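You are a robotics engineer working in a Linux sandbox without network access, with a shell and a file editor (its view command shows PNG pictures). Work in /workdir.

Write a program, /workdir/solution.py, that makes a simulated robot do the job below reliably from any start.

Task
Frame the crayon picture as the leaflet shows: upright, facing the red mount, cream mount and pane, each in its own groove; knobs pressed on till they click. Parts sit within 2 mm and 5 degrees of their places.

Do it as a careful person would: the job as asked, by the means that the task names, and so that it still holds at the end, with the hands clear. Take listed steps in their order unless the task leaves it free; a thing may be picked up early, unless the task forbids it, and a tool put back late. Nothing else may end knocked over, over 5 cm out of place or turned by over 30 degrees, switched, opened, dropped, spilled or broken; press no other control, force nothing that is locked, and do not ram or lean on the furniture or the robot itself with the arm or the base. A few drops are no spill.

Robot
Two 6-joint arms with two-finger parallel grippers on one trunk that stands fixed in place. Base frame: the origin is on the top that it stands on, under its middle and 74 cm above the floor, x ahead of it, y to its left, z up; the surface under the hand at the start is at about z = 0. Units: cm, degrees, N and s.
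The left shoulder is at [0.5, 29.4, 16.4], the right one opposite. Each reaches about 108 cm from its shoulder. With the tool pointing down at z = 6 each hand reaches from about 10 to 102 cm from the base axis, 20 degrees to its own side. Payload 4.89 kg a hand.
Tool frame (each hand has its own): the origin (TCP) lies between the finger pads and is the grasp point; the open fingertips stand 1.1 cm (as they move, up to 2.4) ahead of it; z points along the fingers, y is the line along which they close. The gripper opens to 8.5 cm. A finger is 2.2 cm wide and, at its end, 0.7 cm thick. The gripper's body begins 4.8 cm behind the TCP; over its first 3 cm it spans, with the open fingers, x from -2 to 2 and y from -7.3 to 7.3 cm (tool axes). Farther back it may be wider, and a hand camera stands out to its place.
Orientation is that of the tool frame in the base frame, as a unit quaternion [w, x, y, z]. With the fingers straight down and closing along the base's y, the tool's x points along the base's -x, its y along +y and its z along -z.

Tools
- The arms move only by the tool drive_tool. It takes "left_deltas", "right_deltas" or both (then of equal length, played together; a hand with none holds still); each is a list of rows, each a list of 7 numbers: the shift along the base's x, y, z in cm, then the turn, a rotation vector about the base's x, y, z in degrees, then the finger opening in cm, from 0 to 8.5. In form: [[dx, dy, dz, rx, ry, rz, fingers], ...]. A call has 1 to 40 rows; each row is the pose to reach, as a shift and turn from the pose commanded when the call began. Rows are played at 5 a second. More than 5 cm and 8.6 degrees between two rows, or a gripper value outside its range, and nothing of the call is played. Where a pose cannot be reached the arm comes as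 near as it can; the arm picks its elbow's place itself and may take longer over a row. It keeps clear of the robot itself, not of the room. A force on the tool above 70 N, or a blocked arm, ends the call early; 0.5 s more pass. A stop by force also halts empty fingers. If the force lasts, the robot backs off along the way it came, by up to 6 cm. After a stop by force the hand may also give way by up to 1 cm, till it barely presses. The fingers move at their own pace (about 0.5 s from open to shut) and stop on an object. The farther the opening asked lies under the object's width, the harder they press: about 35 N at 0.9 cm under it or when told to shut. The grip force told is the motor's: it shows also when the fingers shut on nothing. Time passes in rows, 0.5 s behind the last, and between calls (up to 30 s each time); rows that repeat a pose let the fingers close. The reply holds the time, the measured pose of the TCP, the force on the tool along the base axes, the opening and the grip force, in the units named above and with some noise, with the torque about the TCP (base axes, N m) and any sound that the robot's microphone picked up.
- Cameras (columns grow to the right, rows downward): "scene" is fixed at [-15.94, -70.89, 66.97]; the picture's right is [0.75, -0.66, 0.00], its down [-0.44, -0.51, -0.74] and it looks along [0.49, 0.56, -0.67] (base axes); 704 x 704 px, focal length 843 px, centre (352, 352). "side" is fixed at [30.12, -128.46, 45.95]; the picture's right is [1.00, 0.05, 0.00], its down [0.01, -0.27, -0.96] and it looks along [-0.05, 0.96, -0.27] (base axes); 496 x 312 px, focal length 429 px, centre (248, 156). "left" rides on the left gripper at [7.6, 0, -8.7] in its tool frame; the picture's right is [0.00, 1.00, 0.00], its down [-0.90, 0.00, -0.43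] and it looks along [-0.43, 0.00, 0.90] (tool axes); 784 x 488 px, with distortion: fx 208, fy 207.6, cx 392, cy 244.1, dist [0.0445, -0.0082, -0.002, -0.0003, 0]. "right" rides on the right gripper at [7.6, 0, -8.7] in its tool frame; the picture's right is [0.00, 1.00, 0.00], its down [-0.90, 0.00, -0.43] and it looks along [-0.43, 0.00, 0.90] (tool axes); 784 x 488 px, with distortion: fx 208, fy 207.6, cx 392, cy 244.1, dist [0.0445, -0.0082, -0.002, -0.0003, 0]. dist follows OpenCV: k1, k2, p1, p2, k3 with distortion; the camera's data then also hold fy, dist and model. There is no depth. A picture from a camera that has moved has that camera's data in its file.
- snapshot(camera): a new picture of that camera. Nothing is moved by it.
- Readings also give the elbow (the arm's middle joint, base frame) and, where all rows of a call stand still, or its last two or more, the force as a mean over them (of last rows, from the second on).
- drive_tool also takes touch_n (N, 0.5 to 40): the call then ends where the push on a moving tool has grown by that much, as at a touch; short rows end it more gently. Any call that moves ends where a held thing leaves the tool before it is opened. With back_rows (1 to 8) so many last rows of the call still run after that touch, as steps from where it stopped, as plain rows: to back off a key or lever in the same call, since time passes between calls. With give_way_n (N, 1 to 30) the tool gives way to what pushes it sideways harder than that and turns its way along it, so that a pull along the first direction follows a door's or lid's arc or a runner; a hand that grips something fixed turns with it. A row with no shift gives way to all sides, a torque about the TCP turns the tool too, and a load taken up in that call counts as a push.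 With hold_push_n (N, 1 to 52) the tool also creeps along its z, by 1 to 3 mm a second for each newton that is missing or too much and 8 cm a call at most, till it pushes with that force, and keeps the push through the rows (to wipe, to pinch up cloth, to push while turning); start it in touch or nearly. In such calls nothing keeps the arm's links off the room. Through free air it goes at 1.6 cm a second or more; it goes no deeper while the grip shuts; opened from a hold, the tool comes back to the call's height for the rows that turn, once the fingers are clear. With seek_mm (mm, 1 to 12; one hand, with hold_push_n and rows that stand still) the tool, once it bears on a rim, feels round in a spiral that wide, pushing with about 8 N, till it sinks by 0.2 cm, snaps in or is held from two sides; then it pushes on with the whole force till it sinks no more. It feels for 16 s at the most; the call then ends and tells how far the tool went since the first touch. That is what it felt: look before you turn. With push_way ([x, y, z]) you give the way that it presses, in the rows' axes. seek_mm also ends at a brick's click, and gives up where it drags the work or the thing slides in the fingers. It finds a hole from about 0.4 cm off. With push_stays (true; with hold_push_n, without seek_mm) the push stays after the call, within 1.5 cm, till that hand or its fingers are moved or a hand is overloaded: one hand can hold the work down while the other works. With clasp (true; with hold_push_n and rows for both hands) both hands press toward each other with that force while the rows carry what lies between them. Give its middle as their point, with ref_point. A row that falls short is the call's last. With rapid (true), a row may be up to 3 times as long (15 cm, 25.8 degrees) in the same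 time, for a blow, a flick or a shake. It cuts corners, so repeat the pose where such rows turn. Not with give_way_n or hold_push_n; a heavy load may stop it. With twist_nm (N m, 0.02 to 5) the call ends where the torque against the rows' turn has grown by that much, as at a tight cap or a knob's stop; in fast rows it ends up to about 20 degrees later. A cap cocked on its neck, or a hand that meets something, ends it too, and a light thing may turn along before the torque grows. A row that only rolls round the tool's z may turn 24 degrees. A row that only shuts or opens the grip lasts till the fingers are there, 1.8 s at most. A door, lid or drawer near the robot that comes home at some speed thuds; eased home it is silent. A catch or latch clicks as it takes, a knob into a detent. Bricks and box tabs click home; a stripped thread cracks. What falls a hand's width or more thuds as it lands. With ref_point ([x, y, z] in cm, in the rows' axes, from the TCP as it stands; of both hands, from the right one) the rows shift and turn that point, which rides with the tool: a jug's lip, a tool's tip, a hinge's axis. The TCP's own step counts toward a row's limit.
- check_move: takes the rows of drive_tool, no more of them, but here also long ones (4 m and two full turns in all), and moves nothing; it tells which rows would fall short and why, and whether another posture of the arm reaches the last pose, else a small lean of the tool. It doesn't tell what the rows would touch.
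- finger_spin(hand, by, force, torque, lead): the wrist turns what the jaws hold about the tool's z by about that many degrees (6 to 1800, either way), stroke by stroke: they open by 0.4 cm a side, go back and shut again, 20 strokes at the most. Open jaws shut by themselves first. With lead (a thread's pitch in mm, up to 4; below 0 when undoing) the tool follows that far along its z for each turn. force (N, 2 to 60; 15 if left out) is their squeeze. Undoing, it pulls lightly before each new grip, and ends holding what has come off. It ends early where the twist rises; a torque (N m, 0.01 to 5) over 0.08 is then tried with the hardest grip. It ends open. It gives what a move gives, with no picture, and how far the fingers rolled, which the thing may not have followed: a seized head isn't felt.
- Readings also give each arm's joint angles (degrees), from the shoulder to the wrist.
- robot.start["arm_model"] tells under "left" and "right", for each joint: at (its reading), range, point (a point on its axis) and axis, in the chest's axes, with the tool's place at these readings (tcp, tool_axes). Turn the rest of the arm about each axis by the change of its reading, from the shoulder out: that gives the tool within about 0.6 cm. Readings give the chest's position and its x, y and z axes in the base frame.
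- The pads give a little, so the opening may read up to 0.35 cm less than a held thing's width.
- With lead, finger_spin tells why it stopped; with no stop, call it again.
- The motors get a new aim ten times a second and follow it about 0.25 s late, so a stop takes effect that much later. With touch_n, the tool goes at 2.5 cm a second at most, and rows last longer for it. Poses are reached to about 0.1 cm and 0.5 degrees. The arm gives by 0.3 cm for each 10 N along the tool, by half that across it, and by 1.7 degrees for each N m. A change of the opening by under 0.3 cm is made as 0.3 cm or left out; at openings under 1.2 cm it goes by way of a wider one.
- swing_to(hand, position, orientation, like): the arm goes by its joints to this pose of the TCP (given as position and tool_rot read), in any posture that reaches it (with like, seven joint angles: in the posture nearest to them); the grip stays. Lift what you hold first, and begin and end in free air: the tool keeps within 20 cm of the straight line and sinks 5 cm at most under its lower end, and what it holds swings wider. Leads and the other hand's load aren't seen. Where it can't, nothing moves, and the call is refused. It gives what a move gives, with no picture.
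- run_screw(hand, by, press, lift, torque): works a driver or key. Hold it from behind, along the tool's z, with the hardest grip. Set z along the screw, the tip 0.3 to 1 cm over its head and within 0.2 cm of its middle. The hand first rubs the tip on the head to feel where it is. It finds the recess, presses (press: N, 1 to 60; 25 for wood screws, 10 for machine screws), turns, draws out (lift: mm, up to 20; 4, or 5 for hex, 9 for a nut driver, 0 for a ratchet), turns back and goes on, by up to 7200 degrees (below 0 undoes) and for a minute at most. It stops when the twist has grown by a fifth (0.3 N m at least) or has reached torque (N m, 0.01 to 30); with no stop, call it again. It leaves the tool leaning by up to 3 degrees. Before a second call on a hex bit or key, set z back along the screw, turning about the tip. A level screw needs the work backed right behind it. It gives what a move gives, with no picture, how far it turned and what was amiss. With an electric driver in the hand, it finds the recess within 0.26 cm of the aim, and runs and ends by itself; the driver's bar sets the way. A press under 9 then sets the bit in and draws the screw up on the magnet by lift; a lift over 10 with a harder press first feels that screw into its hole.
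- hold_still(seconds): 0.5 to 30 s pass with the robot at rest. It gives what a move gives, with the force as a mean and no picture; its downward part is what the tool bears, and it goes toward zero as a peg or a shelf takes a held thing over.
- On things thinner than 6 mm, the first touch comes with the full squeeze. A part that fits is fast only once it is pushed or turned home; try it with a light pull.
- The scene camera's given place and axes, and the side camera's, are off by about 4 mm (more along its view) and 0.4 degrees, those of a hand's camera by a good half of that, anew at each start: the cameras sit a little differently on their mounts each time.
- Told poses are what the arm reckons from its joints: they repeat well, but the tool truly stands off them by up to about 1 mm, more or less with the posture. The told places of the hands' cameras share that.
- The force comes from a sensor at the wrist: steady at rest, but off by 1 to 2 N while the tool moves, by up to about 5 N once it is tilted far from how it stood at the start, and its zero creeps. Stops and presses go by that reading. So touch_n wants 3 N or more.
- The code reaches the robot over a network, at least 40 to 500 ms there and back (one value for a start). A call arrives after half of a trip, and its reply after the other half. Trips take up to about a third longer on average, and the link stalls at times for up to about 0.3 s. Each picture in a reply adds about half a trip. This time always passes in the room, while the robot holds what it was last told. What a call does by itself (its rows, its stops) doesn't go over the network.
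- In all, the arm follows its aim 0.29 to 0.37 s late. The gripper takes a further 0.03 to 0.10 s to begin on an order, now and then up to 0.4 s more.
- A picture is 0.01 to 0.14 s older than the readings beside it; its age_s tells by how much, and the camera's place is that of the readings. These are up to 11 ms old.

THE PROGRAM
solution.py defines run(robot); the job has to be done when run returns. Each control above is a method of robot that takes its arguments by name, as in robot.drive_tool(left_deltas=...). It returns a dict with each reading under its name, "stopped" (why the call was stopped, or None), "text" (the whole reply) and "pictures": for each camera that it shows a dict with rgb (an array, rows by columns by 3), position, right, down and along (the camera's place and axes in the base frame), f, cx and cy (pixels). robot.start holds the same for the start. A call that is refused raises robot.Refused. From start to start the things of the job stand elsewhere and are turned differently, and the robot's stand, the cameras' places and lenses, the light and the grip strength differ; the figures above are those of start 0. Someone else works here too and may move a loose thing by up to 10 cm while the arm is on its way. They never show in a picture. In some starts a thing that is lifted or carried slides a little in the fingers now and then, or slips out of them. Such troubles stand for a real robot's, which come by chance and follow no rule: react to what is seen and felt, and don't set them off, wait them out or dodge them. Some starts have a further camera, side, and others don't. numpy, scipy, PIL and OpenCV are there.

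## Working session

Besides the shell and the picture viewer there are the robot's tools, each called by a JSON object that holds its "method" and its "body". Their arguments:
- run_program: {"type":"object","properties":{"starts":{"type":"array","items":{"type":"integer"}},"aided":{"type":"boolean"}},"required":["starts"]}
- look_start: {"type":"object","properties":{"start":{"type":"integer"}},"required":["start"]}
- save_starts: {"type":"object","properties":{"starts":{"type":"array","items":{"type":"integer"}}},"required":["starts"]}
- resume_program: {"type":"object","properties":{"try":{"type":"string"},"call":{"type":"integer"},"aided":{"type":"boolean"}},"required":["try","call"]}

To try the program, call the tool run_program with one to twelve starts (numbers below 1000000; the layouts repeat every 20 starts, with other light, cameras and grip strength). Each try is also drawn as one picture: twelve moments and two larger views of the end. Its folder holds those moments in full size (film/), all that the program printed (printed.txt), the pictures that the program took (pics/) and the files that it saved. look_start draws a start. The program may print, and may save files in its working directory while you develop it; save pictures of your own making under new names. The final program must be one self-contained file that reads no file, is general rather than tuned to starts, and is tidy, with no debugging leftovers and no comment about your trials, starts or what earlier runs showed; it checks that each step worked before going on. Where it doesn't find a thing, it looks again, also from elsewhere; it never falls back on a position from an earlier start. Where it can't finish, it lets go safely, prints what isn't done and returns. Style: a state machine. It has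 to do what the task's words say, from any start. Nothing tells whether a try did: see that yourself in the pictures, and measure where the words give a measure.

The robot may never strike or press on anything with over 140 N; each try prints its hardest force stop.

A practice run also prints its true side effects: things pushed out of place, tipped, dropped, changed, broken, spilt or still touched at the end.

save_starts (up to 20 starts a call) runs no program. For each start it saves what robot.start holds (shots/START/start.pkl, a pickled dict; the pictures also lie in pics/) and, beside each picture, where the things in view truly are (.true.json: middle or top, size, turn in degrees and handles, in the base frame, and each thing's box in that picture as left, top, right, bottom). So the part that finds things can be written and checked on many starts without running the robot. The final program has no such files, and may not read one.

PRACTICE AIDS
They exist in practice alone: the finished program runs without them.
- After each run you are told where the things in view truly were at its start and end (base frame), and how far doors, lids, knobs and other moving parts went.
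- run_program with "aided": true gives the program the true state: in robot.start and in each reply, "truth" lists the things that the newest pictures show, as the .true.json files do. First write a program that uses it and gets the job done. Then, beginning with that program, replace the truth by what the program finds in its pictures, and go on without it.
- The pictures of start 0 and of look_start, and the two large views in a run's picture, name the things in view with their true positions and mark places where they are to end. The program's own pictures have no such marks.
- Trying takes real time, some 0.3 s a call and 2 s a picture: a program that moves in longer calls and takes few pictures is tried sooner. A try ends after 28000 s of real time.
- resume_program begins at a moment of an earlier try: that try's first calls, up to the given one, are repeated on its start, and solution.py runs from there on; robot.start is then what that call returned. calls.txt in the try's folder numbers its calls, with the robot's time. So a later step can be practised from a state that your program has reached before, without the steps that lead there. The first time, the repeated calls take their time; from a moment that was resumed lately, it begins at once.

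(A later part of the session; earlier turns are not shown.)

```bash
cd /workdir && sed -n 1,270p src/i_job.py
```

```text
# --------------------------------------------------------------------------
# The job
# --------------------------------------------------------------------------

FOOT_SIGMA, FOOT_SPREAD = (0.3, 0.3, 0.08, 0.05, 0.05, 0.7), (0.7, 0.7, 0, 0, 0, 2)
SEATED_SIGMA = (0.05, 0.05, 0.03, 0.15, 0.15, 0.5)
CRADLED = {"post": ((0.2, 0.2, 0.05, 0.3, 0.3, 2), (0.5, 0.5, 0, 0, 0, 5)),
           "rail": ((0.3, 0.2, 0.05, 0, 0.1, 1), (0.8, 0.5, 0, 0, 0, 3)),
           "knob": ((0.3, 0.3, 0.03, 0, 0, 0), (0.8, 0.8, 0, 0, 0, 0)),
           **dict.fromkeys(SHEETS, ((0.1, 0.1, 0.03, 2, 0, 0.7), (0, 0.3, 0, 4, 0, 1.5)))}
SHOWINGS = [(x, y, z, yaw) for z in (36, 42) for x, y in ((38, 6), (32, 12), (44, 10)) for yaw in (90, -90, 45)]
PROUD = {"knob": (0.4, 0.4, 1.5, 20, 20, 1), "rail": (0.4, 0.4, 2.1, 8, 6, 2)}  # on the pegs, but not home
DITHERS = ((0, 0, 0), (0, 0, 0), (0, 0.1, 0), (0, -0.1, 0), (0, 0, 0.6), (0, 0, -0.6), (0.1, 0, 0), (-0.1, 0, 0))
EMPTY = 0.07  # the widest that fingers read when they are shut on nothing
MOST_ATTEMPTS = 14

State = Enum("State", "SURVEY CALIBRATE IDENTIFY PLAN APPROACH GRASP CARRY ALIGN INSERT RELEASE PRESS VERIFY "
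                      "RECOVER SEARCH EXAMINE SET_DOWN HAND_OVER SLIDE SCOOP UNLOAD INSPECT RETIRE DONE")
ENDING = (State.UNLOAD, State.INSPECT, State.RETIRE, State.DONE)


class Job:
    """The state machine: each state is a method that returns the next state."""

    def __init__(self, robot):
        self.rig = Rig(robot)
        self.scout = Scout(self.rig)
        self.frame = self.planner = self.part = self.hand = self.move = self.origin = self.trouble = None
        self.spin, self.aside, self.width, self.clicks, self.attempts, self.misses = 0, 0.0, 0.0, 0, 0, 0
        self.ready, self.faults = False, []

    def run(self):
        state = State.SURVEY
        while state is not State.DONE:
            try:
                state = getattr(self, state.name.lower())()
            except (Trouble, self.rig.robot.Refused) as trouble:
                print(f"{state.name.lower()}: {trouble}")
                self.trouble, self.attempts = trouble, self.attempts + 1
                if state in ENDING:
                    self.faults.append(str(trouble))
                state = State(state.value + 1) if state in ENDING else State.RECOVER
            if self.attempts >= MOST_ATTEMPTS and state not in ENDING:
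                state = State.UNLOAD
        self.faults += [f"the {name} is not put in" for name in ORDER[len(self.frame.parts) if self.frame else 0:]]
        print("Not done: " + "; ".join(self.faults) if self.faults else "The picture is framed.")

    # The part in hand

    def handling(self):
        return HANDLING[self.part.name]

    def seat(self):
        return self.frame.foot.pose @ self.frame.seat(self.spin)

    def tool_over_seat(self, height, off=(0, 0, 0)):
        """The tool's pose that has the held part at a height over its seat, or off that by x, y and a turn."""
        return self.seat() @ flat(*off[:2], height, off[2]) @ inverse(self.part.pose)

    def height(self):
        return self.rig.tool(self.hand)[2, 3] - self.tool_over_seat(0)[2, 3]

    def shut_on(self, hand, width):
        """Shut the fingers on something of that width, and open them again if they find anything else."""
        rig, opening = self.rig, self.rig.grips[hand]
        rig.set_grip(hand, max(width + 0.5, 1.2))
        rig.set_grip(hand, 0)
        if not self.holds(hand, width):
            rig.set_grip(hand, opening)
            rig.back_off(hand, 4, touch_n=15)
            raise Trouble(f"the fingers did not get the {self.part.name}")

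    def take(self, pose, width):
        """Take the part, which is at a pose in the room."""
        self.origin, pose = pose, inverse(self.rig.tool(self.hand)) @ pose
        self.shut_on(self.hand, width)
        self.part.pose, self.part.parent, self.width = pose, self.hand, width
        self.part.pose = between_pads(self.part)

    def holds(self, hand, width):
        return max(width - 0.45, EMPTY) < self.rig.opening(hand) < width + 0.25

    def check_hold(self):
        if not self.holds(self.hand, self.width):
            raise Trouble(f"the {self.part.name} has slipped from the fingers")

    def let_go(self, opening):
        self.part.pose, self.part.parent = self.part.world(self.rig.tools()), None
        self.rig.set_grip(self.hand, opening)

    def lift_clear(self):
        """Lift the held part straight up till it is free of everything."""
        rig, hand = self.rig, self.hand
        load = place_spheres(self.part.world(rig.tools()), self.part.shape.spheres())
        load = with_sag(load, rig.posture(hand).pads)
        height = next((h for h in np.arange(2, 18, 0.5) if rig.room(load + (0, 0, h, 0)) > 0), 18)
        if rig.lift(hand, 2.0, 0.4, touch_n=15) or rig.lift(hand, height - 2):
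            raise Trouble(f"the {self.part.name} did not come along")
        self.check_hold()

    def both_views(self):
        views = [self.rig.look(hand) for hand in (self.hand, OTHER[self.hand])]
        views[1].offset.expect(2 * POSTURE_ERROR)
        return views

    # Finding everything

    def survey(self):
        self.scout.survey()
        self.frame = Frame(self.rig.things[0])
        self.planner = Planner(self.rig, self.frame)
        return State.CALIBRATE

    def calibrate(self):
        for hand in HANDS[::-1]:
            self.scout.calibrate(hand, self.frame.foot)
        return State.IDENTIFY

    def identify(self):
        self.rig.park("right")
        self.scout.name_sheets([thing for thing in self.rig.things if thing.name in SHEETS])
        self.ready, self.attempts = True, 0
        return State.PLAN

    # Taking a part

    def plan(self):
        """Choose the next part, and how to get hold of it."""
        name = self.frame.wanted()
        if name is None:
            return State.INSPECT
        parts = [thing for thing in self.rig.things if thing.name == name and thing not in self.frame.parts]
        parts = [part for part in parts if part.parent is None] or parts
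        self.part, self.clicks = parts[0], self.rig.clicks
        if move := self.planner.pick(parts, ROOM_MARGIN) or self.planner.pick(parts, ROOM_MARGIN / 4):
            self.move, self.hand, self.part = move, move.hand, move.part
            return State.APPROACH
        if name in SHEETS and (move := self.planner.scoop(self.part, self.part.world())):
            self.move, self.hand = move, move.hand
            return State.SCOOP
        if name in SHEETS and (move := self.planner.slide(self.part)):
            self.move, self.hand = move, move[0]
            return State.SLIDE
        raise Trouble(f"there is no clear grasp for the {name}")

    def approach(self):
        """Come down around the part, looking at it on the way."""
        rig, hand, part, grasp = self.rig, self.hand, self.part, self.move.grasp
        seats = [self.frame.foot.pose @ self.frame.seat(spin) for spin in self.handling().spins[:2]]
        rig.park(OTHER[hand], [rig.posture(hand, pose @ grasp.pose) for pose in [part.world()] + seats])
        backs = [shift(z=-back) for back in np.arange(3, 14, 0.5)]
        back = next((back for back in backs if rig.clearance(hand, part.world() @ grasp.pose @ back, self.move.opening) > 0.6),
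                    backs[-1])
        rig.reach(hand, [part.world() @ grasp.pose @ back], self.move.opening)
        views = [rig.look(hand)]
        sigma, spread = CRADLED[part.name] if part.parent else (telling(part, FREE_SIGMA / 4), None)
        if part.parent:
            self.scout.track(part.parent, views, 0.5 * LEVEL + TURNED, LEVEL + 2 * TURNED, least=0.55)
        self.scout.track(part, views, sigma, spread, least=0.3)
        rig.straight(hand, part.world() @ grasp.pose @ back)
        self.planner.tried.append(part.world() @ grasp.pose)
        touched = rig.straight(hand, part.world() @ grasp.pose, 0.5, touch_n=5)
        if touched and not within(rig.tool(hand), part.world() @ grasp.pose, 0.4, 3):
            raise Trouble(f"the fingers met something at the {part.name}")
        if touched:
            rig.back_off(hand, 0.15)
            return State.GRASP
        views[0].offset.expect(POSTURE_ERROR / 3)
        views.append(rig.look(hand))
        part.expect(sigma)
        refine([part], views, rig.things)
        if support(part, views, rig.things) < 0.25:
            raise Lost(part)
        rig.settle(hand, part.world() @ grasp.pose)
        return State.GRASP

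    def grasp(self):
        known = self.part.parent or self.part.name != "picture"
        self.take(self.part.world(), self.move.grasp.width)
        self.lift_clear()
        self.planner.tried.clear()
        return State.CARRY if self.move.direct and known else State.EXAMINE

    # Putting it in

    def carry(self):
        """Bring the part over its seat, and the other hand's camera beside it."""
        rig, hand, handling = self.rig, self.hand, self.handling()
        fitting = self.planner.fitting(hand, self.part, Grasp(inverse(self.part.pose), self.width, 0))
        if not fitting:
            self.attempts += 1
            return State.HAND_OVER if handling is SHEET else State.SET_DOWN
        self.spin = fitting[1]
        asides = both_ways(0, handling.aside)[::-1]
        self.aside = asides[rig.reach(hand, [self.tool_over_seat(handling.hover, (0, y, 0)) for y in asides])]
        self.check_hold()
        tools = [self.tool_over_seat(height) for height in np.linspace(0, handling.hover + 3, 4)] + [rig.tool(hand)]
        postures = [rig.posture(hand, tool, self.width + 2.4) for tool in tools]
        self.scout.glance(OTHER[hand])
        points = {"post": grid(0, 0, (1.6, 10)), "rail": grid((-10.6, 10.6), 0, (0, 5)),
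                  "knob": grid(0, 0, (0, 5))}.get(self.part.name, grid((-9, 9), 0, (12, 20)))
        ways = grid((-0.8, 0.8), (-0.6, 0.6), 0.6) if handling is KNOB else grid(0, (-1, 1), 0.7)
        keep_off = np.vstack([rig.others(OTHER[hand])] + [np.vstack([p.spheres, p.pads]) for p in postures])
        points, ways = carry(self.seat(), points), ways @ self.seat()[:3, :3].T
        vantages = (pose for far in (20, 27, 36) for pose in rig.vantages(OTHER[hand], points, ways, far, keep_off))
        if not rig.travel_to_any(OTHER[hand], vantages):
            rig.park(OTHER[hand], postures)
        return State.ALIGN

    def measure(self):
        """Fit the frame and the held part to a picture of each camera."""
        foot, views = self.frame.foot, self.both_views()
        self.scout.track(foot, views, FOOT_SIGMA, FOOT_SPREAD)
        self.scout.track_held(self.part, views)
        near = [thing for thing in self.frame.parts if thing.name not in SHEETS]
        for thing in near:
            thing.expect(SEATED_SIGMA)
        refine([foot, self.part] + near, views, self.rig.things)
        for thing in near[:2]:
            if support(thing, views, self.rig.things, unseen=1) < 0.4:
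                raise Lost(thing)

    def align(self):
        """Steer the part onto the line of its seat, and down that line to just short of its opening."""
        rig, hand, part, handling = self.rig, self.hand, self.part, self.handling()
        for _ in range(4):
            self.check_hold()
            self.measure()
            goal = self.tool_over_seat(handling.hover, (0, self.aside, 0))
            if within(rig.tool(hand) @ part.pose, goal @ part.pose, 0.4, 1.2):
                break
            if not self.planner.fitting(hand, part, Grasp(inverse(part.pose), self.width, 0)):
                return State.CARRY
            if rig.straight(hand, goal, 0.5, touch_n=6):
                raise Trouble(f"the {part.name} touched something over its seat")
        dither = DITHERS[self.misses % len(DITHERS)]
        if self.aside and rig.straight(hand, self.tool_over_seat(handling.hover, dither), 0.5, touch_n=4):
            raise Trouble(f"the {part.name} touched something over its seat")
        rig.settle(hand, self.tool_over_seat(handling.hover, dither), part.pose[:3, 3])
        if rig.lower(hand, self.height() - handling.entry - 0.4, 0.25, 3):
            raise Trouble(f"the {part.name} touched something on its way down")
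        rig.settle(hand, self.tool_over_seat(handling.entry + 0.4, dither), part.pose[:3, 3])
        return State.INSERT

    def meets_no_rim(self):
        """Feel the way into the opening in short steps, with less force than turns the part in the fingers."""
        rig, hand = self.rig, self.hand
        free = rig.resting_force(hand)
        for depth in (0.05, 0.2, 0.35, 0.5):
            touched = rig.lower(hand, self.height() - self.handling().entry + depth, 0.08, 4)
            if touched or rig.resting_force(hand)[2] - free[2] > 2.0:
                return False
        return True

    def insert(self):
        rig, hand, handling = self.rig, self.hand, self.handling()
        self.misses += 1
        if handling is RAIL and not self.meets_no_rim():
            rig.lift(hand, handling.hover - self.height(), 0.4)
            self.attempts += 1
            return State.CARRY
        lowest = self.planner.release_height(self.tool_over_seat(0), self.width, self.part)
        lowest = handling.slack if lowest is None else lowest
        touched = rig.lower(hand, self.height() - handling.entry + 0.8, 0.08, handling.push)
        self.check_hold()
        if touched and handling is not SHEET and self.height() > handling.caught:
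            rig.drive(hand, [rig.tool(hand)] * 3, hold_push_n=handling.push, seek_mm=3, push_way=[0, 0, -1])
            touched = False
```

```bash
cd /workdir && sed -n 270,520p src/i_job.py; cat devsrc/log.py devsrc/drop.py devsrc/stop.py build.py
```

```text
            touched = False
        if not touched and self.height() > lowest + 0.6:
            touched = rig.lower(hand, self.height() - lowest - 0.3, 0.3, handling.push)
        if not touched:
            rig.lower(hand, self.height() - (lowest or -0.3 - 0.045 * handling.push), 0.08, handling.push)
        self.check_hold()
        if self.height() > handling.caught:
            raise Trouble(f"the {self.part.name} did not go in")
        return State.RELEASE

    def release(self):
        rig, hand, part = self.rig, self.hand, self.part
        if self.height() > 1:
            self.scout.track(self.frame.foot, [rig.look(OTHER[hand])], FOOT_SIGMA, None)
        self.let_go(self.width + RELEASE_OPENING)
        top = carry(part.pose, part.shape.corners)[:, 2].max()
        part.pose, part.parent = self.frame.seat(self.spin), self.frame.foot
        rig.lift(hand, top - rig.posture(hand).pads[:, 2].min() + 3)
        return State.PRESS if part.name == "knob" else State.VERIFY

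    def press(self):
        """Press a knob on till it clicks, or a sticking rail down at both ends."""
        if self.part.name == "rail":
            for x in (-6.8, 6.8, -6.8):
                self.press_at((x, 0, RAIL_TOP + 2), (15, 25))
        else:
            self.press_at((0, 0, KNOB_TOP), (32, 42, 50))
        return State.VERIFY

    def clicked(self):
        return self.part.name == "knob" and self.rig.clicks > self.clicks

    def press_at(self, point, forces):
        """Press down with the shut fingertips under a point of the part, harder each time, till it clicks."""
        rig, hand, part = self.rig, self.hand, self.part
        over, yaw = carry(part.world(), point) + 3 * UP, split_pose(rig.tool(hand))[5]
        goals = [hand_pose(over, yaw + spin, lean) @ shift(z=-fingertip(0))
                 for lean in both_ways(0, 6, 12) for spin in both_ways(*range(0, 181, 30))]
        rig.reach(hand, (goal for goal in goals if self.planner.spare(hand, [goal, shift(z=-3) @ goal], 0, part) >= 0), 0)
        if not rig.lower(hand, over[2] - carry(part.world(), part.shape.corners)[:, 2].max() + 0.8, 0.2, 5):
            raise Lost(part)
        for force in forces:
            rig.drive(hand, [rig.tool(hand)] * 7, hold_push_n=force, push_way=[0, 0, -1])
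            if self.clicked():
                break
        rig.lift(hand, 6)

    def verify(self):
        """A knob that has clicked is home; any other part has to be seen in its place."""
        if self.clicked():
            return self.accept()
        part, views = self.part, self.both_views()
        self.scout.track(self.frame.foot, views, FOOT_SIGMA, FOOT_SPREAD)
        self.scout.track_seated(part, views)
        if not self.frame.fits(part):
            raise Trouble(f"the {part.name} is not in its place")
        return self.accept()

    def accept(self):
        part, foot = self.part, self.frame.foot
        part.pose, part.parent, part.pivot = inverse(foot.pose) @ part.world(), foot, np.eye(4)
        self.frame.parts.append(part)
        self.part, self.origin, self.spin, self.attempts, self.misses = None, None, 0, 0, 0
        return State.PLAN

    # After trouble

    def free_hands(self):
        """Draw the empty hands up out of the work."""
        rig = self.rig
        for hand in HANDS:
            if not rig.load(hand) and rig.tool(hand)[2, 3] < 30 and rig.room(rig.posture(hand).pads) < 2.5:
                rig.back_off(hand, 4, touch_n=15)
                rig.lift(hand, 6, 0.5, touch_n=15)

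    def recover(self):
        """Get the hands free of the work, and see whether one of them still has the part."""
        rig, part = self.rig, self.part
        held = part and part.parent in HANDS
        if held:
            rig.set_grip(self.hand, 0)
            self.width = rig.opening(self.hand)
            held = self.width > EMPTY and not rig.lift(self.hand, 1.5, 0.3, touch_n=20)
            if held:
                self.lift_clear()
            else:
                self.let_go(self.width + RELEASE_OPENING)
        self.free_hands()
        if not self.ready:
            return State.SURVEY
        if held and isinstance(self.trouble, Lost) and self.trouble.thing is not part:
            self.scout.relocate(self.scout.overview())
        if held and self.attempts % 5 == 4 and part.name not in SHEETS:
            return State.SET_DOWN
        return State.EXAMINE if held else State.SEARCH

    def search(self):
        """Look over the whole table again, and for the part that is due."""
        frame, part = self.frame, self.part
        views = self.scout.overview()
        self.scout.relocate(views)
        if part is None:
            return State.PLAN
        if self.clicked():
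            part.pose, part.parent = frame.seat(0), frame.foot
            return self.accept()
        if part.name != "knob" and self.scout.found_seated(part, self.seat(), views) and frame.fits(part):
            return self.accept()
        self.scout.find(part, views, [self.seat(), part.world() if self.origin is None else self.origin])
        if part.name != "knob" and frame.fits(part):
            return self.accept()
        if part.name in PROUD and np.all(np.abs(frame.misfit(part)) < PROUD[part.name]):
            part.pose, part.parent = frame.seat(0), frame.foot
            self.hand = "left" if part.world()[1, 3] > 0 else "right"
            self.rig.park(OTHER[self.hand])
            return State.PRESS
        return State.PLAN

    def examine(self):
        """Hold the part up to the other hand's camera, to see how it sits in the fingers."""
        rig, hand, part = self.rig, self.hand, self.part
        rig.park(OTHER[hand])
        goals = [hand_pose((x, SIDE[hand] * y, z), SIDE[hand] * yaw) for x, y, z, yaw in SHOWINGS]
        rig.reach(hand, goals[self.attempts % 3:])
        tool, views = rig.tool(hand), [rig.look(hand)]
        points = np.vstack([carry(tool @ part.pose, part.shape.corners), tool[:3, 3]])
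        for side in (1, -1):
            views += self.scout.look_at(OTHER[hand], points, [side * tool[:3, 1] - (0, 0.5 * SIDE[hand], 0)], 20)
        self.check_hold()
        self.scout.track_held(part, views, wide=True)
        if part.name == "picture":
            part.pose = max(flips(part), key=lambda pose: sky(Thing("picture", pose, hand), views))
        elif part.name in SHEETS + ("rail",):
            part.pose = min(flips(part), key=lambda pose: pose[2, 2])
        return State.CARRY

    def set_down(self):
        """Put the part on the table as upright as it goes, to take it anew."""
        rig, hand = self.rig, self.hand
        rig.park(OTHER[hand])
        goals = itertools.islice(self.planner.restings(hand, self.part, self.width), 20)
        rig.reach(hand, (shift(z=4) @ goal for goal in goals))
        rig.lower(hand, 6, 0.15, 4)
        self.let_go(self.width + 1.0)
        rig.back_off(hand, 6)
        self.attempts += 1
        return State.SEARCH

    def hand_over(self):
        """Give a sheet to the other hand, which takes it by its top edge."""
        rig, giver, taker, part = self.rig, self.hand, OTHER[self.hand], self.part
        for giving, grasp in itertools.islice(self.planner.meetings(giver, part), 6):
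            rig.park(taker, [rig.posture(giver, giving)])
            if rig.travel(giver, giving) and rig.travel(taker, giving @ part.pose @ grasp.pose @ shift(z=-9), 2.6):
                break
        else:
            raise Trouble(f"the hands cannot meet for the {part.name}")
        self.check_hold()
        views = self.both_views()
        self.scout.track_held(part, views)
        pose = views[1].tool(giver) @ part.pose
        goal = pose @ grasp.pose @ inverse(views[1].offset.pose)
        if rig.straight(taker, goal @ shift(z=-5)) or rig.straight(taker, goal, 0.5, touch_n=4):
            rig.back_off(taker, 6)
            raise Trouble(f"the {taker} hand met the {part.name} too soon")
        self.shut_on(taker, grasp.width)
        rig.set_grip(giver, 2.6)
        self.hand, part.parent, part.pose = taker, taker, inverse(grasp.pose)
        rig.back_off(giver, 8)
        rig.park(giver)
        return State.CARRY

    def slide(self):
        """Slide a flat sheet under the fingertips till it stands out over an edge."""
        rig, (hand, press, way) = self.rig, self.move
        rig.park(OTHER[hand], [rig.posture(hand, press)])
        rig.reach(hand, [shift(z=rise) @ press for rise in (2, 6, 12)], SLIDE_OPENING)
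        if not rig.straight(hand, shift(z=-0.6) @ press, 0.2, touch_n=4) or not within(rig.tool(hand), press, 0.5, 3):
            raise Lost(self.part)
        shares = np.r_[np.zeros(4), np.linspace(0, 1, int(np.linalg.norm(way) / 0.4) + 2)]
        stopped = rig.drive(hand, [shift(*way * share) @ rig.tool(hand) for share in shares], hold_push_n=5)
        self.part.pose = shift(*(rig.tool(hand) - press)[:2, 3]) @ self.part.world()
        self.part.parent, self.attempts = None, self.attempts + 1
        rig.lift(hand, 8)
        if stopped:
            raise Trouble(f"the {self.part.name} did not slide")
        return State.SEARCH

    def scoop(self):
        """Slip a finger under the sheet's edge, raise it till it stands steep, and take it."""
        rig, hand, scoop = self.rig, self.hand, self.move
        rig.park(OTHER[hand], [rig.posture(hand, scoop.entry())])
        rig.reach(hand, [scoop.entry(back) for back in (4, 6, 9)], SCOOP_OPENING)
        rig.straight(hand, scoop.entry(3.5))
        touched = rig.straight(hand, scoop.entry(), 0.3, touch_n=4)
        if touched and not within(rig.tool(hand), scoop.entry(), 0.4, 3):
            raise Trouble(f"the fingers met something at the {self.part.name}")
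        angles, tools = zip(*scoop.arc(30))
        if rig.drive(hand, tools) or rig.straight(hand, scoop.tool(angles[-1], 0, 3.0), 0.4, touch_n=4):
            raise Trouble(f"the {self.part.name} did not rise")
        rig.straight(hand, scoop.tool(angles[-1], 0, 3.0, SCOOP_OPENING / 2 - 0.1))
        self.take(scoop.hinged(angles[-1]) @ inverse(scoop.edge) @ self.part.world(), 0.2)
        self.lift_clear()
        return State.EXAMINE

    # The end

    def unload(self):
        """Give up: put down what a hand still has."""
        if self.part and self.part.parent in HANDS:
            try:
                self.lift_clear()
                self.set_down()
            finally:
                if self.part.parent in HANDS:
                    self.rig.lower(self.hand, 45, 0.4, 4)
                    self.let_go(self.width + RELEASE_OPENING)
        return State.INSPECT

    def inspect(self):
        """Look at the frame from several sides, and note what is not in its place."""
        frame, scout = self.frame, self.scout
        self.free_hands()
        if not (frame and frame.parts):
            return State.RETIRE
        if self.rig.clicks < sum(part.name == "knob" for part in frame.parts):
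            self.faults.append("no click was heard from a knob")
        for hand in HANDS:
            self.rig.park(hand)
        views = scout.look_around(carry(frame.foot.pose, grid((-11, 11), 0, (2, 18.5))), 22, 3)
        scout.track(frame.foot, views, FOOT_SIGMA, FOOT_SPREAD)
        for index, part in enumerate(frame.parts):
            part.pivot = part.shape.centre
            if scout.fit(part, views, telling(part, SEAT_SIGMA)) < 0.3 or not frame.fits(part, index):
                self.faults.append(f"the {part.name} is not seen in its place")
        return State.RETIRE

    def retire(self):
        for hand in HANDS:
            self.rig.park(hand)
        return State.DONE


def run(robot):
    Job(robot).run()
import pickle, time as _time, copy as _copy, traceback as _tb
np.set_printoptions(precision=2,suppress=True,linewidth=200)
_L=open('log.txt','w'); _VIEWS=[]; _FITS=[]; _JOB=[None]
def _log(*a):
    t=_JOB[0].rig.reading['time_s'] if _JOB[0] else 0
    print('%6.1f'%t,*a,file=_L,flush=True)
def _six(p): return np.r_[p[:3,3],rotvec(p[:3,:3])]
def _wrap(cls,name,after=None,before=None):
    f=getattr(cls,name)
    def g(self,*a,**k):
        b=before(self,*a,**k) if before else None
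        r=f(self,*a,**k)
        if after: after(self,r,b,*a,**k)
        return r
    setattr(cls,name,g)
import io as _io
_STATES=[]
class _P(pickle.Pickler):
    def persistent_id(s,o):
        if isinstance(o,type) and globals().get(o.__name__) is o and o is not Rotation: return ('c',o.__name__)
        if isinstance(o,Shape): return ('s',[k for k,v in SHAPES.items() if v is o][0])
        if type(o).__name__=='_Count': return ('r',0)
def _dump(job):
    r,t=job.rig.reading,job.trouble; job.rig.reading={k:v for k,v in r.items() if k not in('pictures','truth')}; job.trouble=None
    b=_io.BytesIO(); _P(b).dump(job); job.rig.reading,job.trouble=r,t; return b.getvalue()
def _load(data,robot):
    class U(pickle.Unpickler):
        def persistent_load(s,p): return globals()[p[1]] if p[0]=='c' else SHAPES[p[1]] if p[0]=='s' else robot
    return U(_io.BytesIO(data)).load()
def _state(name):
    f=getattr(Job,name)
    def g(self):
        _STATES.append((_N[0],name,_dump(self)))
        _log('==',name.upper(),self.part.name if self.part else '',self.hand or '','call',_N[0],'cpu %.0f'%_time.process_time())
        try: return f(self)
        except Trouble as e: _log('!! TROUBLE',e); raise
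    setattr(Job,name,g)
for _s in State:
    if _s.name!='DONE': _state(_s.name.lower())
def _truth(rig,p):
    w={'red mount':'red','cream mount':'cream','picture':'crayon'}.get(p.name,p.name)
    return [(t['centre'],t['yaw'],t['tilt']) for t in _TRUTH.values() if w in t['name']]
_TRUTH={}
def _looked(self,v,b,hand):
    v.id=len(_VIEWS); v.call=_N[0]
    _VIEWS.append(({'png':cv2.imencode('.png',v.rgb.astype(np.uint8))[1],'f':v.focal[0],'fy':v.focal[1],'cx':v.centre[0]+.5,'cy':v.centre[1]+.5,'dist':v.dist},hand,v.tools,v.openings))
_wrap(Rig,'look',_looked)
def _snap(views,things,fitted):
    al=list(things)+[t for t in fitted if t not in things]
    for t in list(al):
        if isinstance(t.parent,Thing) and t.parent not in al: al.append(t.parent)
    return dict(views=[(v.id,v.offset.pose.copy(),v.mount.pose.copy()) for v in views],
        things=[(t.name,t.pose.copy(),al.index(t.parent) if isinstance(t.parent,Thing) else t.parent,t.pivot.copy()) for t in al],fitted=[al.index(t) for t in fitted])
_refine=refine; _QUIET=[False]
def refine(fitted,views,things,*a,**k):
    before=[t.pose.copy() for t in fitted]
    r=_refine(fitted,views,things,*a,**k)
    if things and not _QUIET[0]:
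        _FITS.append(_snap(views,things,fitted))
        if len(fitted)>1: _log('  joint#%d'%(len(_FITS)-1),[v.id for v in views],' | '.join('%s %.2f %s'%(t.name,s,gap(b@t.pivot,t.pose@t.pivot)) for t,s,b in zip(fitted,r,before)),'off',_six(views[-1].offset.pose))
    return r
def _fitted(self,r,b,thing,views,*a,**k):
    if self.rig.things: _log('  fit#%d'%(len(_FITS)-1),thing.name,[v.id for v in views],'%.2f'%r,'moved',gap(b@thing.pivot,thing.pose@thing.pivot))
_wrap(Scout,'fit',_fitted,lambda self,t,*a,**k:t.pose.copy())
def _drove(self,r,b,hand,poses,grip=None,**o):
    tx=self.reading['text']; snd=[l for l in tx.split('\n') if 'sound' in l.lower() or 'microph' in l.lower() or 'heard' in l.lower()]
    if o or r or snd or len(poses)==3 and grip is not None:
        j=_JOB[0]; h='rel %s'%gap(j.tool_over_seat(0)@j.part.pose,self.tool(hand)@j.part.pose) if j.part is not None and j.part.parent==hand else 'miss %s'%gap(poses[-1],self.tool(hand))
        _log('  drive',hand,o,h,'F',np.array(self.reading[hand+'_ft_force']),'open %.2f'%self.opening(hand),'STOP '+str(r)[:90] if r else '',snd or '')
_wrap(Rig,'drive',_drove)
_wrap(Rig,'resting_force',lambda s,r,b,h:_log('  rest',r))
_wrap(Job,'plan',lambda s,r,b:s.part and _log('  plan',s.hand,s.part.name,*(('grasp',split_pose(s.move.grasp.pose),'open',s.move.opening,'direct',s.move.direct) if r is State.APPROACH else ('entry',split_pose(s.move.entry()),'dip %.0f'%s.move.dip,s.move.reach,s.move.length) if r is State.SCOOP else (s.move[-1],))))
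_wrap(Scout,'find',lambda s,r,b,p,*a:_log('  FOUND',p.name,(p.world()@p.shape.centre)[:3,3],'z axis',p.world()[:3,2],'y axis',p.world()[:3,1],_truth(s.rig,p)))
_wrap(Frame,'fits',lambda s,r,b,p,*a:_log('  misfit',p.name,s.misfit(p,*a)))
_wrap(Scout,'calibrate',lambda s,r,b,h,f:_log('  mount',h,gap(CAMERA_MOUNT,s.rig.mounts[h].pose),'foot',_six(f.pose)))
_wrap(Scout,'survey',lambda s,r,b:_log('  found',[(t.name,_six(t.pose)[[0,1,5]].round(1).tolist()) for t in s.rig.things[:4]]))
_wrap(Scout,'name_sheets',lambda s,r,b,sh:_log('  sheets',[(t.name,_six(t.pose)[[0,1,5]].round(1).tolist()) for t in sh]))
_N=[0]
class _Count:
    def __init__(s,r): s.r=r; s.start=r.start; s.Refused=r.Refused; s.T=open('texts.txt','w')
    def __getattr__(s,n):
        f=getattr(s.r,n)
        def g(**k):
            _N[0]+=1; o=f(**k)
            if o.get('truth'):
                for nm in {t['name'] for t in o['truth']}:
                    for i,t in enumerate([t for t in o['truth'] if t['name']==nm]): _TRUTH[nm,i]=t
            if n!='snapshot': print(_N[0],n,{a:b for a,b in k.items() if 'deltas' not in a},o['text'],file=s.T,flush=True)
            return o
        return g
RESUME=None
def run(robot):
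    robot=_Count(robot)
    if RESUME:
        import base64
        _N[0]=RESUME[0]; job=_load(base64.b64decode(RESUME[2]),robot)
        for k,v in vars(Job(robot)).items(): vars(job).setdefault(k,v)
        job.rig.reading=robot.start; first=[getattr(State,RESUME[1].upper())]; sv=Job.survey
        Job.survey=lambda s: first.pop() if first else sv(s)
    else: job=Job(robot)
    _JOB[0]=job
    try: job.run()
    except Exception: _log(_tb.format_exc()); raise
    finally:
        pickle.dump((_VIEWS,_FITS),open('fits.pkl','wb')); pickle.dump(_STATES,open('states.pkl','wb'))
        print('mounted',len(job.frame.parts) if job.frame else 0,'clicks',job.rig.clicks)
DROP_PARTS=()   # indices of parts to drop once, at a random fraction of the carry
_drive0=Rig.drive; _CARRYING=[False]; _DROPPED=set(); FRACTION=None
_carry0=Job.carry
def _carry(self):
    _CARRYING[0]=True
    try: return _carry0(self)
    finally: _CARRYING[0]=False
Job.carry=_carry
def _dropping(self,hand,poses,grip=None,**o):
    j=_JOB[0]; k=len(j.frame.parts) if j.frame else -1
    if _CARRYING[0] and k in DROP_PARTS and k not in _DROPPED and self.load(hand) and len(poses)>6:
        _DROPPED.add(k)
        f=FRACTION or np.random.default_rng(int(abs(j.frame.foot.pose[0,3])*1000)+k).uniform(0,1)
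        d=np.r_[0,np.cumsum([np.linalg.norm((a-b)[:2,3])+0.25 for a,b in zip(poses,poses[1:])])]
        n=int(np.clip(np.searchsorted(d,f*d[-1]),2,len(poses)-1))
        if n>30: _drive0(self,hand,poses[:n-8]); poses=poses[n-8:]; n=8
        rows=self.rows(hand,poses[:n+2],self.tool(hand))
        for r in rows[n-1:]: r[6]=j.width+1.5
        self.reading=self.robot.drive_tool(**{hand+'_deltas':rows})
        _log('  INDUCED DROP',j.part.name,'%.2f'%f,(poses[n-1]@j.part.pose)[:3,3])
        return 'dropped'
    return _drive0(self,hand,poses,grip,**o)
Rig.drive=_dropping
STOP_AT=9
_plan0=Job.plan
Job.plan=lambda s: State.DONE if len(s.frame.parts)>=STOP_AT else _plan0(s)
import glob,sys,pickle,base64
src=''.join(open(f).read() for f in sorted(glob.glob('/workdir/src/*.py')))
for f in sys.argv[1:]:
    if f.startswith('@'):
        run,call,*name=f[1:].split(':'); S=pickle.load(open(glob.glob('/workdir/runs/*'+run)[-1]+'/states.pkl','rb'))
        n,st,data=[s for s in S if s[0]==int(call) and (not name or s[1]==name[0])][0]; print('resume',n,st)
        src+='\nRESUME=%r\n'%((n,name[1] if len(name)>1 else st,base64.b64encode(data)),)
    elif '=' in f: src+='\n'+f+'\n'
    else: src+='\n\n'+open('/workdir/devsrc/'+f+'.py').read()
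compile(src,'solution.py','exec')
open('/workdir/solution.py','w').write(src)
print(len(src.splitlines()),'lines')
```

```bash
cd /workdir && python3 build.py && cat dev.py && cat tmp/skew.py && ls runs | tail -30 && ./py tmp/skew.py 30 2>&1 | tail -70
```

```text
2423 lines
import pickle,glob,json,os
src=''.join(open(f).read() for f in sorted(glob.glob('/workdir/src/*.py')))
open('/workdir/tmp/all.py','w').write(src)
exec(compile(src,'/workdir/tmp/all.py','exec'))
np.set_printoptions(precision=3,suppress=True,linewidth=200)
def camT(c):
    M=np.c_[c['right'],c['down'],c['along']]
    return rigid(c['position'],Rotation.from_matrix(M).as_matrix())
def qT(p,q): return rigid(p,Rotation.from_quat([q[1],q[2],q[3],q[0]]).as_matrix())
def overlay(view,fitted,things=(),scale=2,crop=None,width=1.5):
    im=cv2.resize(view.rgb[...,::-1].astype(np.uint8),None,fx=scale,fy=scale,interpolation=cv2.INTER_CUBIC)
    pts=[]
    for th in fitted:
        t=Trace(view,th,things,6)
        if not len(t.points): continue
        a,w=t.match(width)
        for o,n,ww in zip(t.origin,t.normal,w):
            p=(o+0.5)*scale-0.5; d=np.array([n[1],-n[0]])*scale*0.8
            cv2.line(im,tuple(((p-d)*16).astype(int).tolist()),tuple(((p+d)*16).astype(int).tolist()),(0,255,0) if ww>0.4 else (0,0,255),1,cv2.LINE_AA,4)
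        pts.append(t.origin)
    if crop=='auto' and pts:
        P=np.vstack(pts); lo=np.maximum(P.min(0)-15,0).astype(int); hi=(P.max(0)+15).astype(int); crop=(*lo,*hi)
    if crop is not None and crop!='auto': im=im[int(crop[1]*scale):int(crop[3]*scale),int(crop[0]*scale):int(crop[2]*scale)]
    return im
def tile(ims,cols,out='/workdir/tmp/a.png',size=None):
    if size:
        ims=[cv2.resize(i,None,fx=min(size[0]/i.shape[1],size[1]/i.shape[0]),fy=min(size[0]/i.shape[1],size[1]/i.shape[0]),interpolation=cv2.INTER_AREA) for i in ims]
    H=max(i.shape[0] for i in ims);W=max(i.shape[1] for i in ims)
    ims=[cv2.copyMakeBorder(i,0,H-i.shape[0],0,W-i.shape[1],0) for i in ims]
    while len(ims)%cols: ims.append(np.zeros_like(ims[0]))
    cv2.imwrite(out,np.vstack([np.hstack(ims[r:r+cols]) for r in range(0,len(ims),cols)]))
def fitdims(make,x0,things_of,views,iters=6,width=1.0,others=()):
    """joint fit of shape dimensions (numeric) and poses"""
    x=np.array(x0,float)
    for it in range(iters):
        sh=make(x)
        for t in things_of: t.shape=sh
        refine(things_of,views,list(things_of)+list(others),(width,))
        unk=list(things_of)+[v.offset for v in views]+list({id(v.mount):v.mount for v in views}.values())
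        unk=[u for u in unk if u.sigma.any()]
        sig=np.concatenate([u.sigma for u in unk]); free=sig>0
        J=[];A=[];W=[]
        for v in views:
            for th in things_of:
                th.shape=sh
                t=Trace(v,th,list(things_of)+list(others),6)
                if not len(t.points): continue
                eye=inverse(v.seen(th))[:3,3]
                E=sh.edges(eye); e=E[t.edge]; al=np.linalg.norm(t.points-e[:,0],axis=1)/np.linalg.norm(e[:,1]-e[:,0],axis=1)
                cols=[]
                for k in range(len(x)):
                    x2=x.copy();x2[k]+=1e-5;E2=make(x2).edges(eye)
                    if len(E2)!=len(E): cols.append(np.zeros(len(al)));continue
                    e2=E2[t.edge];p2=e2[:,0]+(e2[:,1]-e2[:,0])*al[:,None]
                    c=np.sum((v.pixels(carry(v.seen(th),p2))-t.origin)*t.normal,1)*1e5
                    cols.append(np.where(np.abs(c)<500,c,0))
                a,w=t.match(width)
                J.append(np.c_[t.slopes(unk)[:,free],np.array(cols).T]);A.append(a);W.append(w*t.weight/0.49)
        J=np.vstack(J);A=np.concatenate(A);W=np.concatenate(W)
        off=np.r_[np.concatenate([gap(u.guess,u.pose) for u in unk])[free],np.zeros(len(x))]
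        pr=np.r_[sig[free]**-2,np.full(len(x),10.)]
        N=J.T@(J*W[:,None])+np.diag(pr); st=np.linalg.solve(N,J.T@(W*A)-off*pr)
        x+=st[-len(x):]; s=np.zeros(len(sig)); s[free]=st[:-len(x)]
        for u,o in zip(unk,s.reshape(-1,6)): u.pose=u.pose@nudge(o)
    print('dims',x,'sd',np.sqrt(np.diag(np.linalg.inv(N)))[-len(x):],'rms',np.sqrt(np.average(A**2,weights=W)))
    return x
def truth_things(T):
    out=[]
    for t in T:
        n,c,y=t['name'],t['centre'],t['yaw']; z=t['foot_top_z'][0]
        if 'foot' in n: out.append(Thing('foot',flat(c[0],c[1],0,y)))
        elif 'post' in n: out.append(Thing('post',flat(c[0],c[1],z,y)))
        elif 'rail' in n: out.append(Thing('rail',flat(c[0],c[1],z,y)))
        elif 'knob' in n: out.append(Thing('knob',flat(c[0],c[1],z,y)))
        elif 'board' in n: out.append(Thing('board',flat(c[0],c[1],0,y)))
        elif 'leaflet' in n: out.append(Thing('leaflet',flat(c[0],c[1],0,y+90)@shift(-9.65)))
        else:
            k='red mount' if 'red' in n else 'cream mount' if 'cream' in n else 'pane' if 'pane' in n else 'picture'
            out.append(Thing(k,flat(*c,y)@turn(x=-t['tilt'])@shift(z=-6.04)))
    return out
def load_start(i):
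    s=pickle.load(open(f'/workdir/shots/{i}/start.pkl','rb')); T={}
    for f in sorted(glob.glob(f'/workdir/shots/{i}/pics/*.true.json')):
        for t in json.load(open(f))['things']: T[(t['name'],tuple(t['centre']))]=t
    tools={h:qT(s[h+'_position'],s[h+'_tool_rot']) for h in HANDS}
    V={h:View(s['pictures'][h],h,tools,{h:8.5 for h in HANDS},Unknown(CAMERA_MOUNT)) for h in HANDS}
    return s,truth_things(T.values()),V
def load_views(d):
    out,truth=pickle.load(open(d+'/views.pkl','rb'))
    m={h:Unknown(CAMERA_MOUNT) for h in HANDS}
    n=int(d.split('start')[-1])%20
    return [View(p,h,t,o,m[h]) for p,h,t,o in out],load_start(n)[1]

class Run:
    def __init__(s,d):
        s.d=d if '/' in d else glob.glob('/workdir/runs/*'+d)[-1]
        s.V,s.F=pickle.load(open(s.d+'/fits.pkl','rb'))
    def view(s,i,off=None,mount=CAMERA_MOUNT):
        p,h,t,o=s.V[i]; p=dict(p); p['rgb']=cv2.imdecode(p['png'],1)
        v=View(p,h,t,o,Unknown(mount)); v.id=i
        if off is not None: v.offset=Unknown(off)
        return v
    def fit(s,k):
        f=s.F[k]; V=[s.view(*v) for v in f['views']]
        T=[Thing(n,p) for n,p,_,_ in f['things']]
        for t,(_,_,par,piv) in zip(T,f['things']): t.parent=T[par] if isinstance(par,int) else par; t.pivot=piv
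        return V,T,[T[i] for i in f['fitted']]
    def show(s,ks,scale=2,crop='auto',cols=2,size=(780,490)):
        ims=[]
        for k in ks:
            V,T,Fi=s.fit(k); ims+=[overlay(v,Fi,T,scale,crop) for v in V]
        tile(ims,cols,size=size)
class Fake:
    class Refused(Exception): pass
    def __init__(s,tools=None,openings=None):
        s.T=dict(tools or {'left':hand_pose((46,33,40),0),'right':hand_pose((46,-33,40),0)}); s.O=dict(openings or {'left':8.5,'right':8.5})
        s.start=s.read(); s.start['arm_model']={'left':{'point':[[6,42,0]]},'right':{'point':[[6,-42,0]]}}; s.start['chest position']=[0,0,16.4]
    def read(s):
        r={'stopped':None,'text':'','time_s':0}
        for h in HANDS:
            q=Rotation.from_matrix(s.T[h][:3,:3]).as_quat(); r[h+'_position']=list(s.T[h][:3,3]); r[h+'_tool_rot']=[q[3],*q[:3]]; r[h+'_grip_width']=s.O[h]; r[h+'_ft_force']=[0,0,0]
        return r
    def hold_still(s,**k): return s.read()
    def drive_tool(s,**k):
        for h in HANDS:
            if h+'_deltas' in k:
                row=k[h+'_deltas'][-1]; s.T[h]=rigid(s.T[h][:3,3]+row[:3],turn(*row[3:6])[:3,:3]@s.T[h][:3,:3]); s.O[h]=row[6]
        return s.read()
import io
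def load_job(run,call,state=None):
    S=pickle.load(open(glob.glob('/workdir/runs/*'+run)[-1]+'/states.pkl','rb'))
    n,st,data=[s for s in S if s[0]==call and (state is None or s[1]==state)][0]
    fake=Fake()
    class U(pickle.Unpickler):
        def persistent_load(s,p): return globals()[p[1]] if p[0]=='c' else SHAPES[p[1]] if p[0]=='s' else fake
    job=U(io.BytesIO(data)).load()
    fake.T=job.rig.tools(); fake.O={h:job.rig.opening(h) for h in HANDS}
    return job
from dev import *
import sys
for d in sorted(glob.glob('/workdir/runs/0[3-9]*')):
    if not os.path.exists(d+'/states.pkl') or os.path.basename(d)<sys.argv[1]: continue
    S=pickle.load(open(d+'/states.pkl','rb')); out=[]
    class U(pickle.Unpickler):
        def persistent_load(s,p): return globals()[p[1]] if p[0]=='c' else SHAPES[p[1]] if p[0]=='s' else None
    for n,st,data in S:
        if st=='insert':
            j=U(io.BytesIO(data)).load(); p=j.part
            if p.name in SHEETS:
                g=gap(between_pads(p)@p.pivot,p.pose@p.pivot); t=carry(inverse(p.pose),(0,0,2.4))
                out.append('%s %4.1f %4.1f d%.1f x%.0f o%.2f'%(p.name[:3],g[3],g[5],SHEET_TOP-t[2],t[0],j.rig.opening(j.hand)))
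    if out: print(os.path.basename(d)[-3:],' | '.join(out)[:230])
027_start48
028_start103
028_start122
028_start127
028_start128
028_start132
028_start134
029_start134
030_start128
031_start128
032_start128
033_start128
034_start132
034_start134
035_start134
036_start132
037_start200
037_start205
037_start209
038_start201
038_start206
038_start213
039_start300
039_start301
039_start302
039_start303
039_start304
039_start305
039_start306
039_start307
```

```bash
cd /workdir && cat lg.sh; grep -n "cream" runs/039_start304/log.txt | head -50 | cut -c1-200
```

```text
#!/bin/bash
# usage: lg.sh run [from-regex] [to-regex]
d=$(ls -d /workdir/runs/*$1 | tail -1)
sed -n "/${2:-SURVEY}/,/${3:-NOTHING}/p" $d/log.txt | grep -v "drive.*{} miss" | sed 's/  */ /g; s/\[ /[/g; s/-0\. /0 /g; s/0\. /0 /g; s/STOP stopped in row/STOP/; s/ hand): the force on the tool changed by as much as was asked.*/) touch/' | cut -c1-${W:-190}
14: 107.1   sheets [('cream mount', [0.0, -10.6, -179.8]), ('picture', [-0.0, -4.3, -179.9]), ('pane', [0.0, 2.0, -179.9]), ('red mount', [-0.0, 8.0, 179.9])]
143: 392.0   plan left cream mount grasp [ -0.1    0.    11.26   0.   -28.     0.  ] open 2.6 direct True
144: 392.0 == APPROACH cream mount left call 143 cpu 37
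146: 407.5   fit#158 cream mount [43] 0.83 moved [-0.01 -0.04  0.   -0.3   0.   -0.23]
148: 416.4 == GRASP cream mount left call 151 cpu 37
152: 425.9 == CARRY cream mount left call 155 cpu 37
155: 436.4 == ALIGN cream mount left call 158 cpu 39
157: 436.4   fit#171 cream mount [46, 47] 0.49 moved [-0.13  0.03 -0.05  0.55 -1.45 -0.42]
158: 436.4   fit#174 cream mount [46, 47] 0.42 moved [-0.19 -0.01  0.03  0.04 -1.74 -0.02]
159: 436.4   fit#177 cream mount [46, 47] 0.50 moved [-0.03  0.01 -0.    0.26 -0.02 -0.27]
160: 436.4   fit#180 cream mount [46, 47] 0.55 moved [-0.21  0.    0.1   0.11 -0.23 -0.12]
161: 436.4   fit#183 cream mount [46, 47] 0.45 moved [-0.06 -0.02 -0.04 -0.22 -1.3   0.31]
162: 436.4   fit#186 cream mount [46, 47] 0.54 moved [ 0.   -0.01  0.08  0.36  0.09 -0.19]
163: 436.4   joint#187 [46, 47] foot 0.77 [ 0.1   0.01 -0.06 -0.    0.01 -0.05] | cream mount 0.54 [-0.01  0.01 -0.15 -0.34  0.    0.17] | post 0.79 [-0.    0.02  0.   -0.04 -0.    0.12] | post 0.73 [
166: 444.9   fit#193 cream mount [48, 49] 0.54 moved [ 0.02  0.    0.08  0.23 -0.   -0.37]
167: 444.9   fit#196 cream mount [48, 49] 0.50 moved [ 0.01  0.   -0.03  0.51  0.27 -0.66]
168: 444.9   fit#199 cream mount [48, 49] 0.54 moved [ 0.01 -0.01  0.03  0.33  0.04 -0.1 ]
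169: 444.9   fit#202 cream mount [48, 49] 0.55 moved [ 0.    0.    0.01 -0.1   0.02  0.02]
170: 444.9   fit#205 cream mount [48, 49] 0.46 moved [-0.1  -0.02 -0.08 -0.19  0.11  0.04]
171: 444.9   fit#208 cream mount [48, 49] 0.54 moved [ 0.   -0.    0.01  0.1  -0.02  0.01]
172: 444.9   joint#209 [48, 49] foot 0.77 [ 0.03 -0.   -0.03 -0.    0.    0.04] | cream mount 0.51 [-0.02  0.02 -0.21 -0.49  0.01  0.09] | post 0.75 [-0.01  0.02 -0.   -0.03  0.    0.09] | post 0.74 [
174: 458.1 == INSERT cream mount left call 165 cpu 49
177: 464.2 !! TROUBLE the cream mount did not go in
178: 464.2 == RECOVER cream mount left call 167 cpu 49
182: 474.0 == EXAMINE cream mount left call 171 cpu 49
183: 511.9   fit#212 cream mount [50, 51, 52] 0.45 moved [ 0.59 -0.01 -0.36  0.08  0.1  -0.33]
184: 511.9   fit#215 cream mount [50, 51, 52] 0.31 moved [-0.13 -0.    0.05 -0.16  0.26 -0.16]
185: 511.9   fit#218 cream mount [50, 51, 52] 0.44 moved [ 0.   -0.   -0.02  0.04  0.03  0.01]
186: 511.9   fit#221 cream mount [50, 51, 52] 0.45 moved [ 0.   -0.    0.01  0.   -0.02  0.01]
187: 511.9   fit#224 cream mount [50, 51, 52] 0.46 moved [-0.18 -0.02 -0.08  0.5  -1.7  -0.33]
188: 511.9   fit#227 cream mount [50, 51, 52] 0.47 moved [ 0.38 -0.01  0.38 -0.15  3.33  0.04]
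189: 511.9   fit#230 cream mount [50, 51, 52] 0.43 moved [-0.06 -0.01 -0.1   0.75 -3.75 -0.7 ]
190: 511.9   fit#233 cream mount [50, 51, 52] 0.45 moved [-0.01  0.   -0.   -0.01 -0.01 -0.01]
191: 511.9 == CARRY cream mount left call 181 cpu 59
194: 544.3 == ALIGN cream mount left call 187 cpu 61
196: 544.3   fit#245 cream mount [54, 55] 0.43 moved [-0.16  0.01  0.07  0.55 -0.18 -0.15]
197: 544.3   fit#248 cream mount [54, 55] 0.40 moved [-0.07  0.02 -0.   -0.14 -0.24 -0.4 ]
198: 544.3   fit#251 cream mount [54, 55] 0.41 moved [-0.09  0.    0.14  0.3  -0.13 -0.15]
199: 544.3   fit#254 cream mount [54, 55] 0.40 moved [-0.02  0.01  0.12 -0.06 -0.08 -0.03]
200: 544.3   fit#257 cream mount [54, 55] 0.50 moved [-0.22 -0.   -0.23  0.13 -0.54 -0.23]
201: 544.3   fit#260 cream mount [54, 55] 0.51 moved [-0.1  -0.01 -0.02 -0.05 -0.01 -0.03]
202: 544.3   joint#261 [54, 55] foot 0.78 [ 0.06  0.   -0.05  0.01  0.01  0.02] | cream mount 0.52 [ 0.03  0.   -0.1   0.07  0.14  0.02] | post 0.81 [-0.01 -0.    0.    0.03  0.01 -0.02] | post 0.75 [
205: 553.2   fit#267 cream mount [56, 57] 0.51 moved [ 0.01 -0.01  0.02  0.32  0.05  0.12]
206: 553.2   fit#270 cream mount [56, 57] 0.52 moved [-0.01 -0.    0.02  0.09 -0.06 -0.16]
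207: 553.2   fit#273 cream mount [56, 57] 0.51 moved [ 0.02 -0.02  0.04  0.08 -0.06  0.11]
208: 553.2   fit#276 cream mount [56, 57] 0.53 moved [-0.01 -0.01  0.01  0.06  0.05  0.  ]
209: 553.2   fit#279 cream mount [56, 57] 0.48 moved [-0.07 -0.   -0.04  0.18  0.16 -0.17]
210: 553.2   fit#282 cream mount [56, 57] 0.52 moved [-0.01 -0.01  0.04  0.4  -0.12  0.05]
211: 553.2   fit#285 cream mount [56, 57] 0.53 moved [ 0.   -0.01  0.01  0.09  0.02 -0.02]
212: 553.2   joint#286 [56, 57] foot 0.78 [ 0.02 -0.   -0.01  0.    0.    0.01] | cream mount 0.53 [-0.03  0.   -0.08 -0.09 -0.    0.05] | post 0.81 [-0.01  0.    0.    0.    0.   -0.03] | post 0.76 [
```

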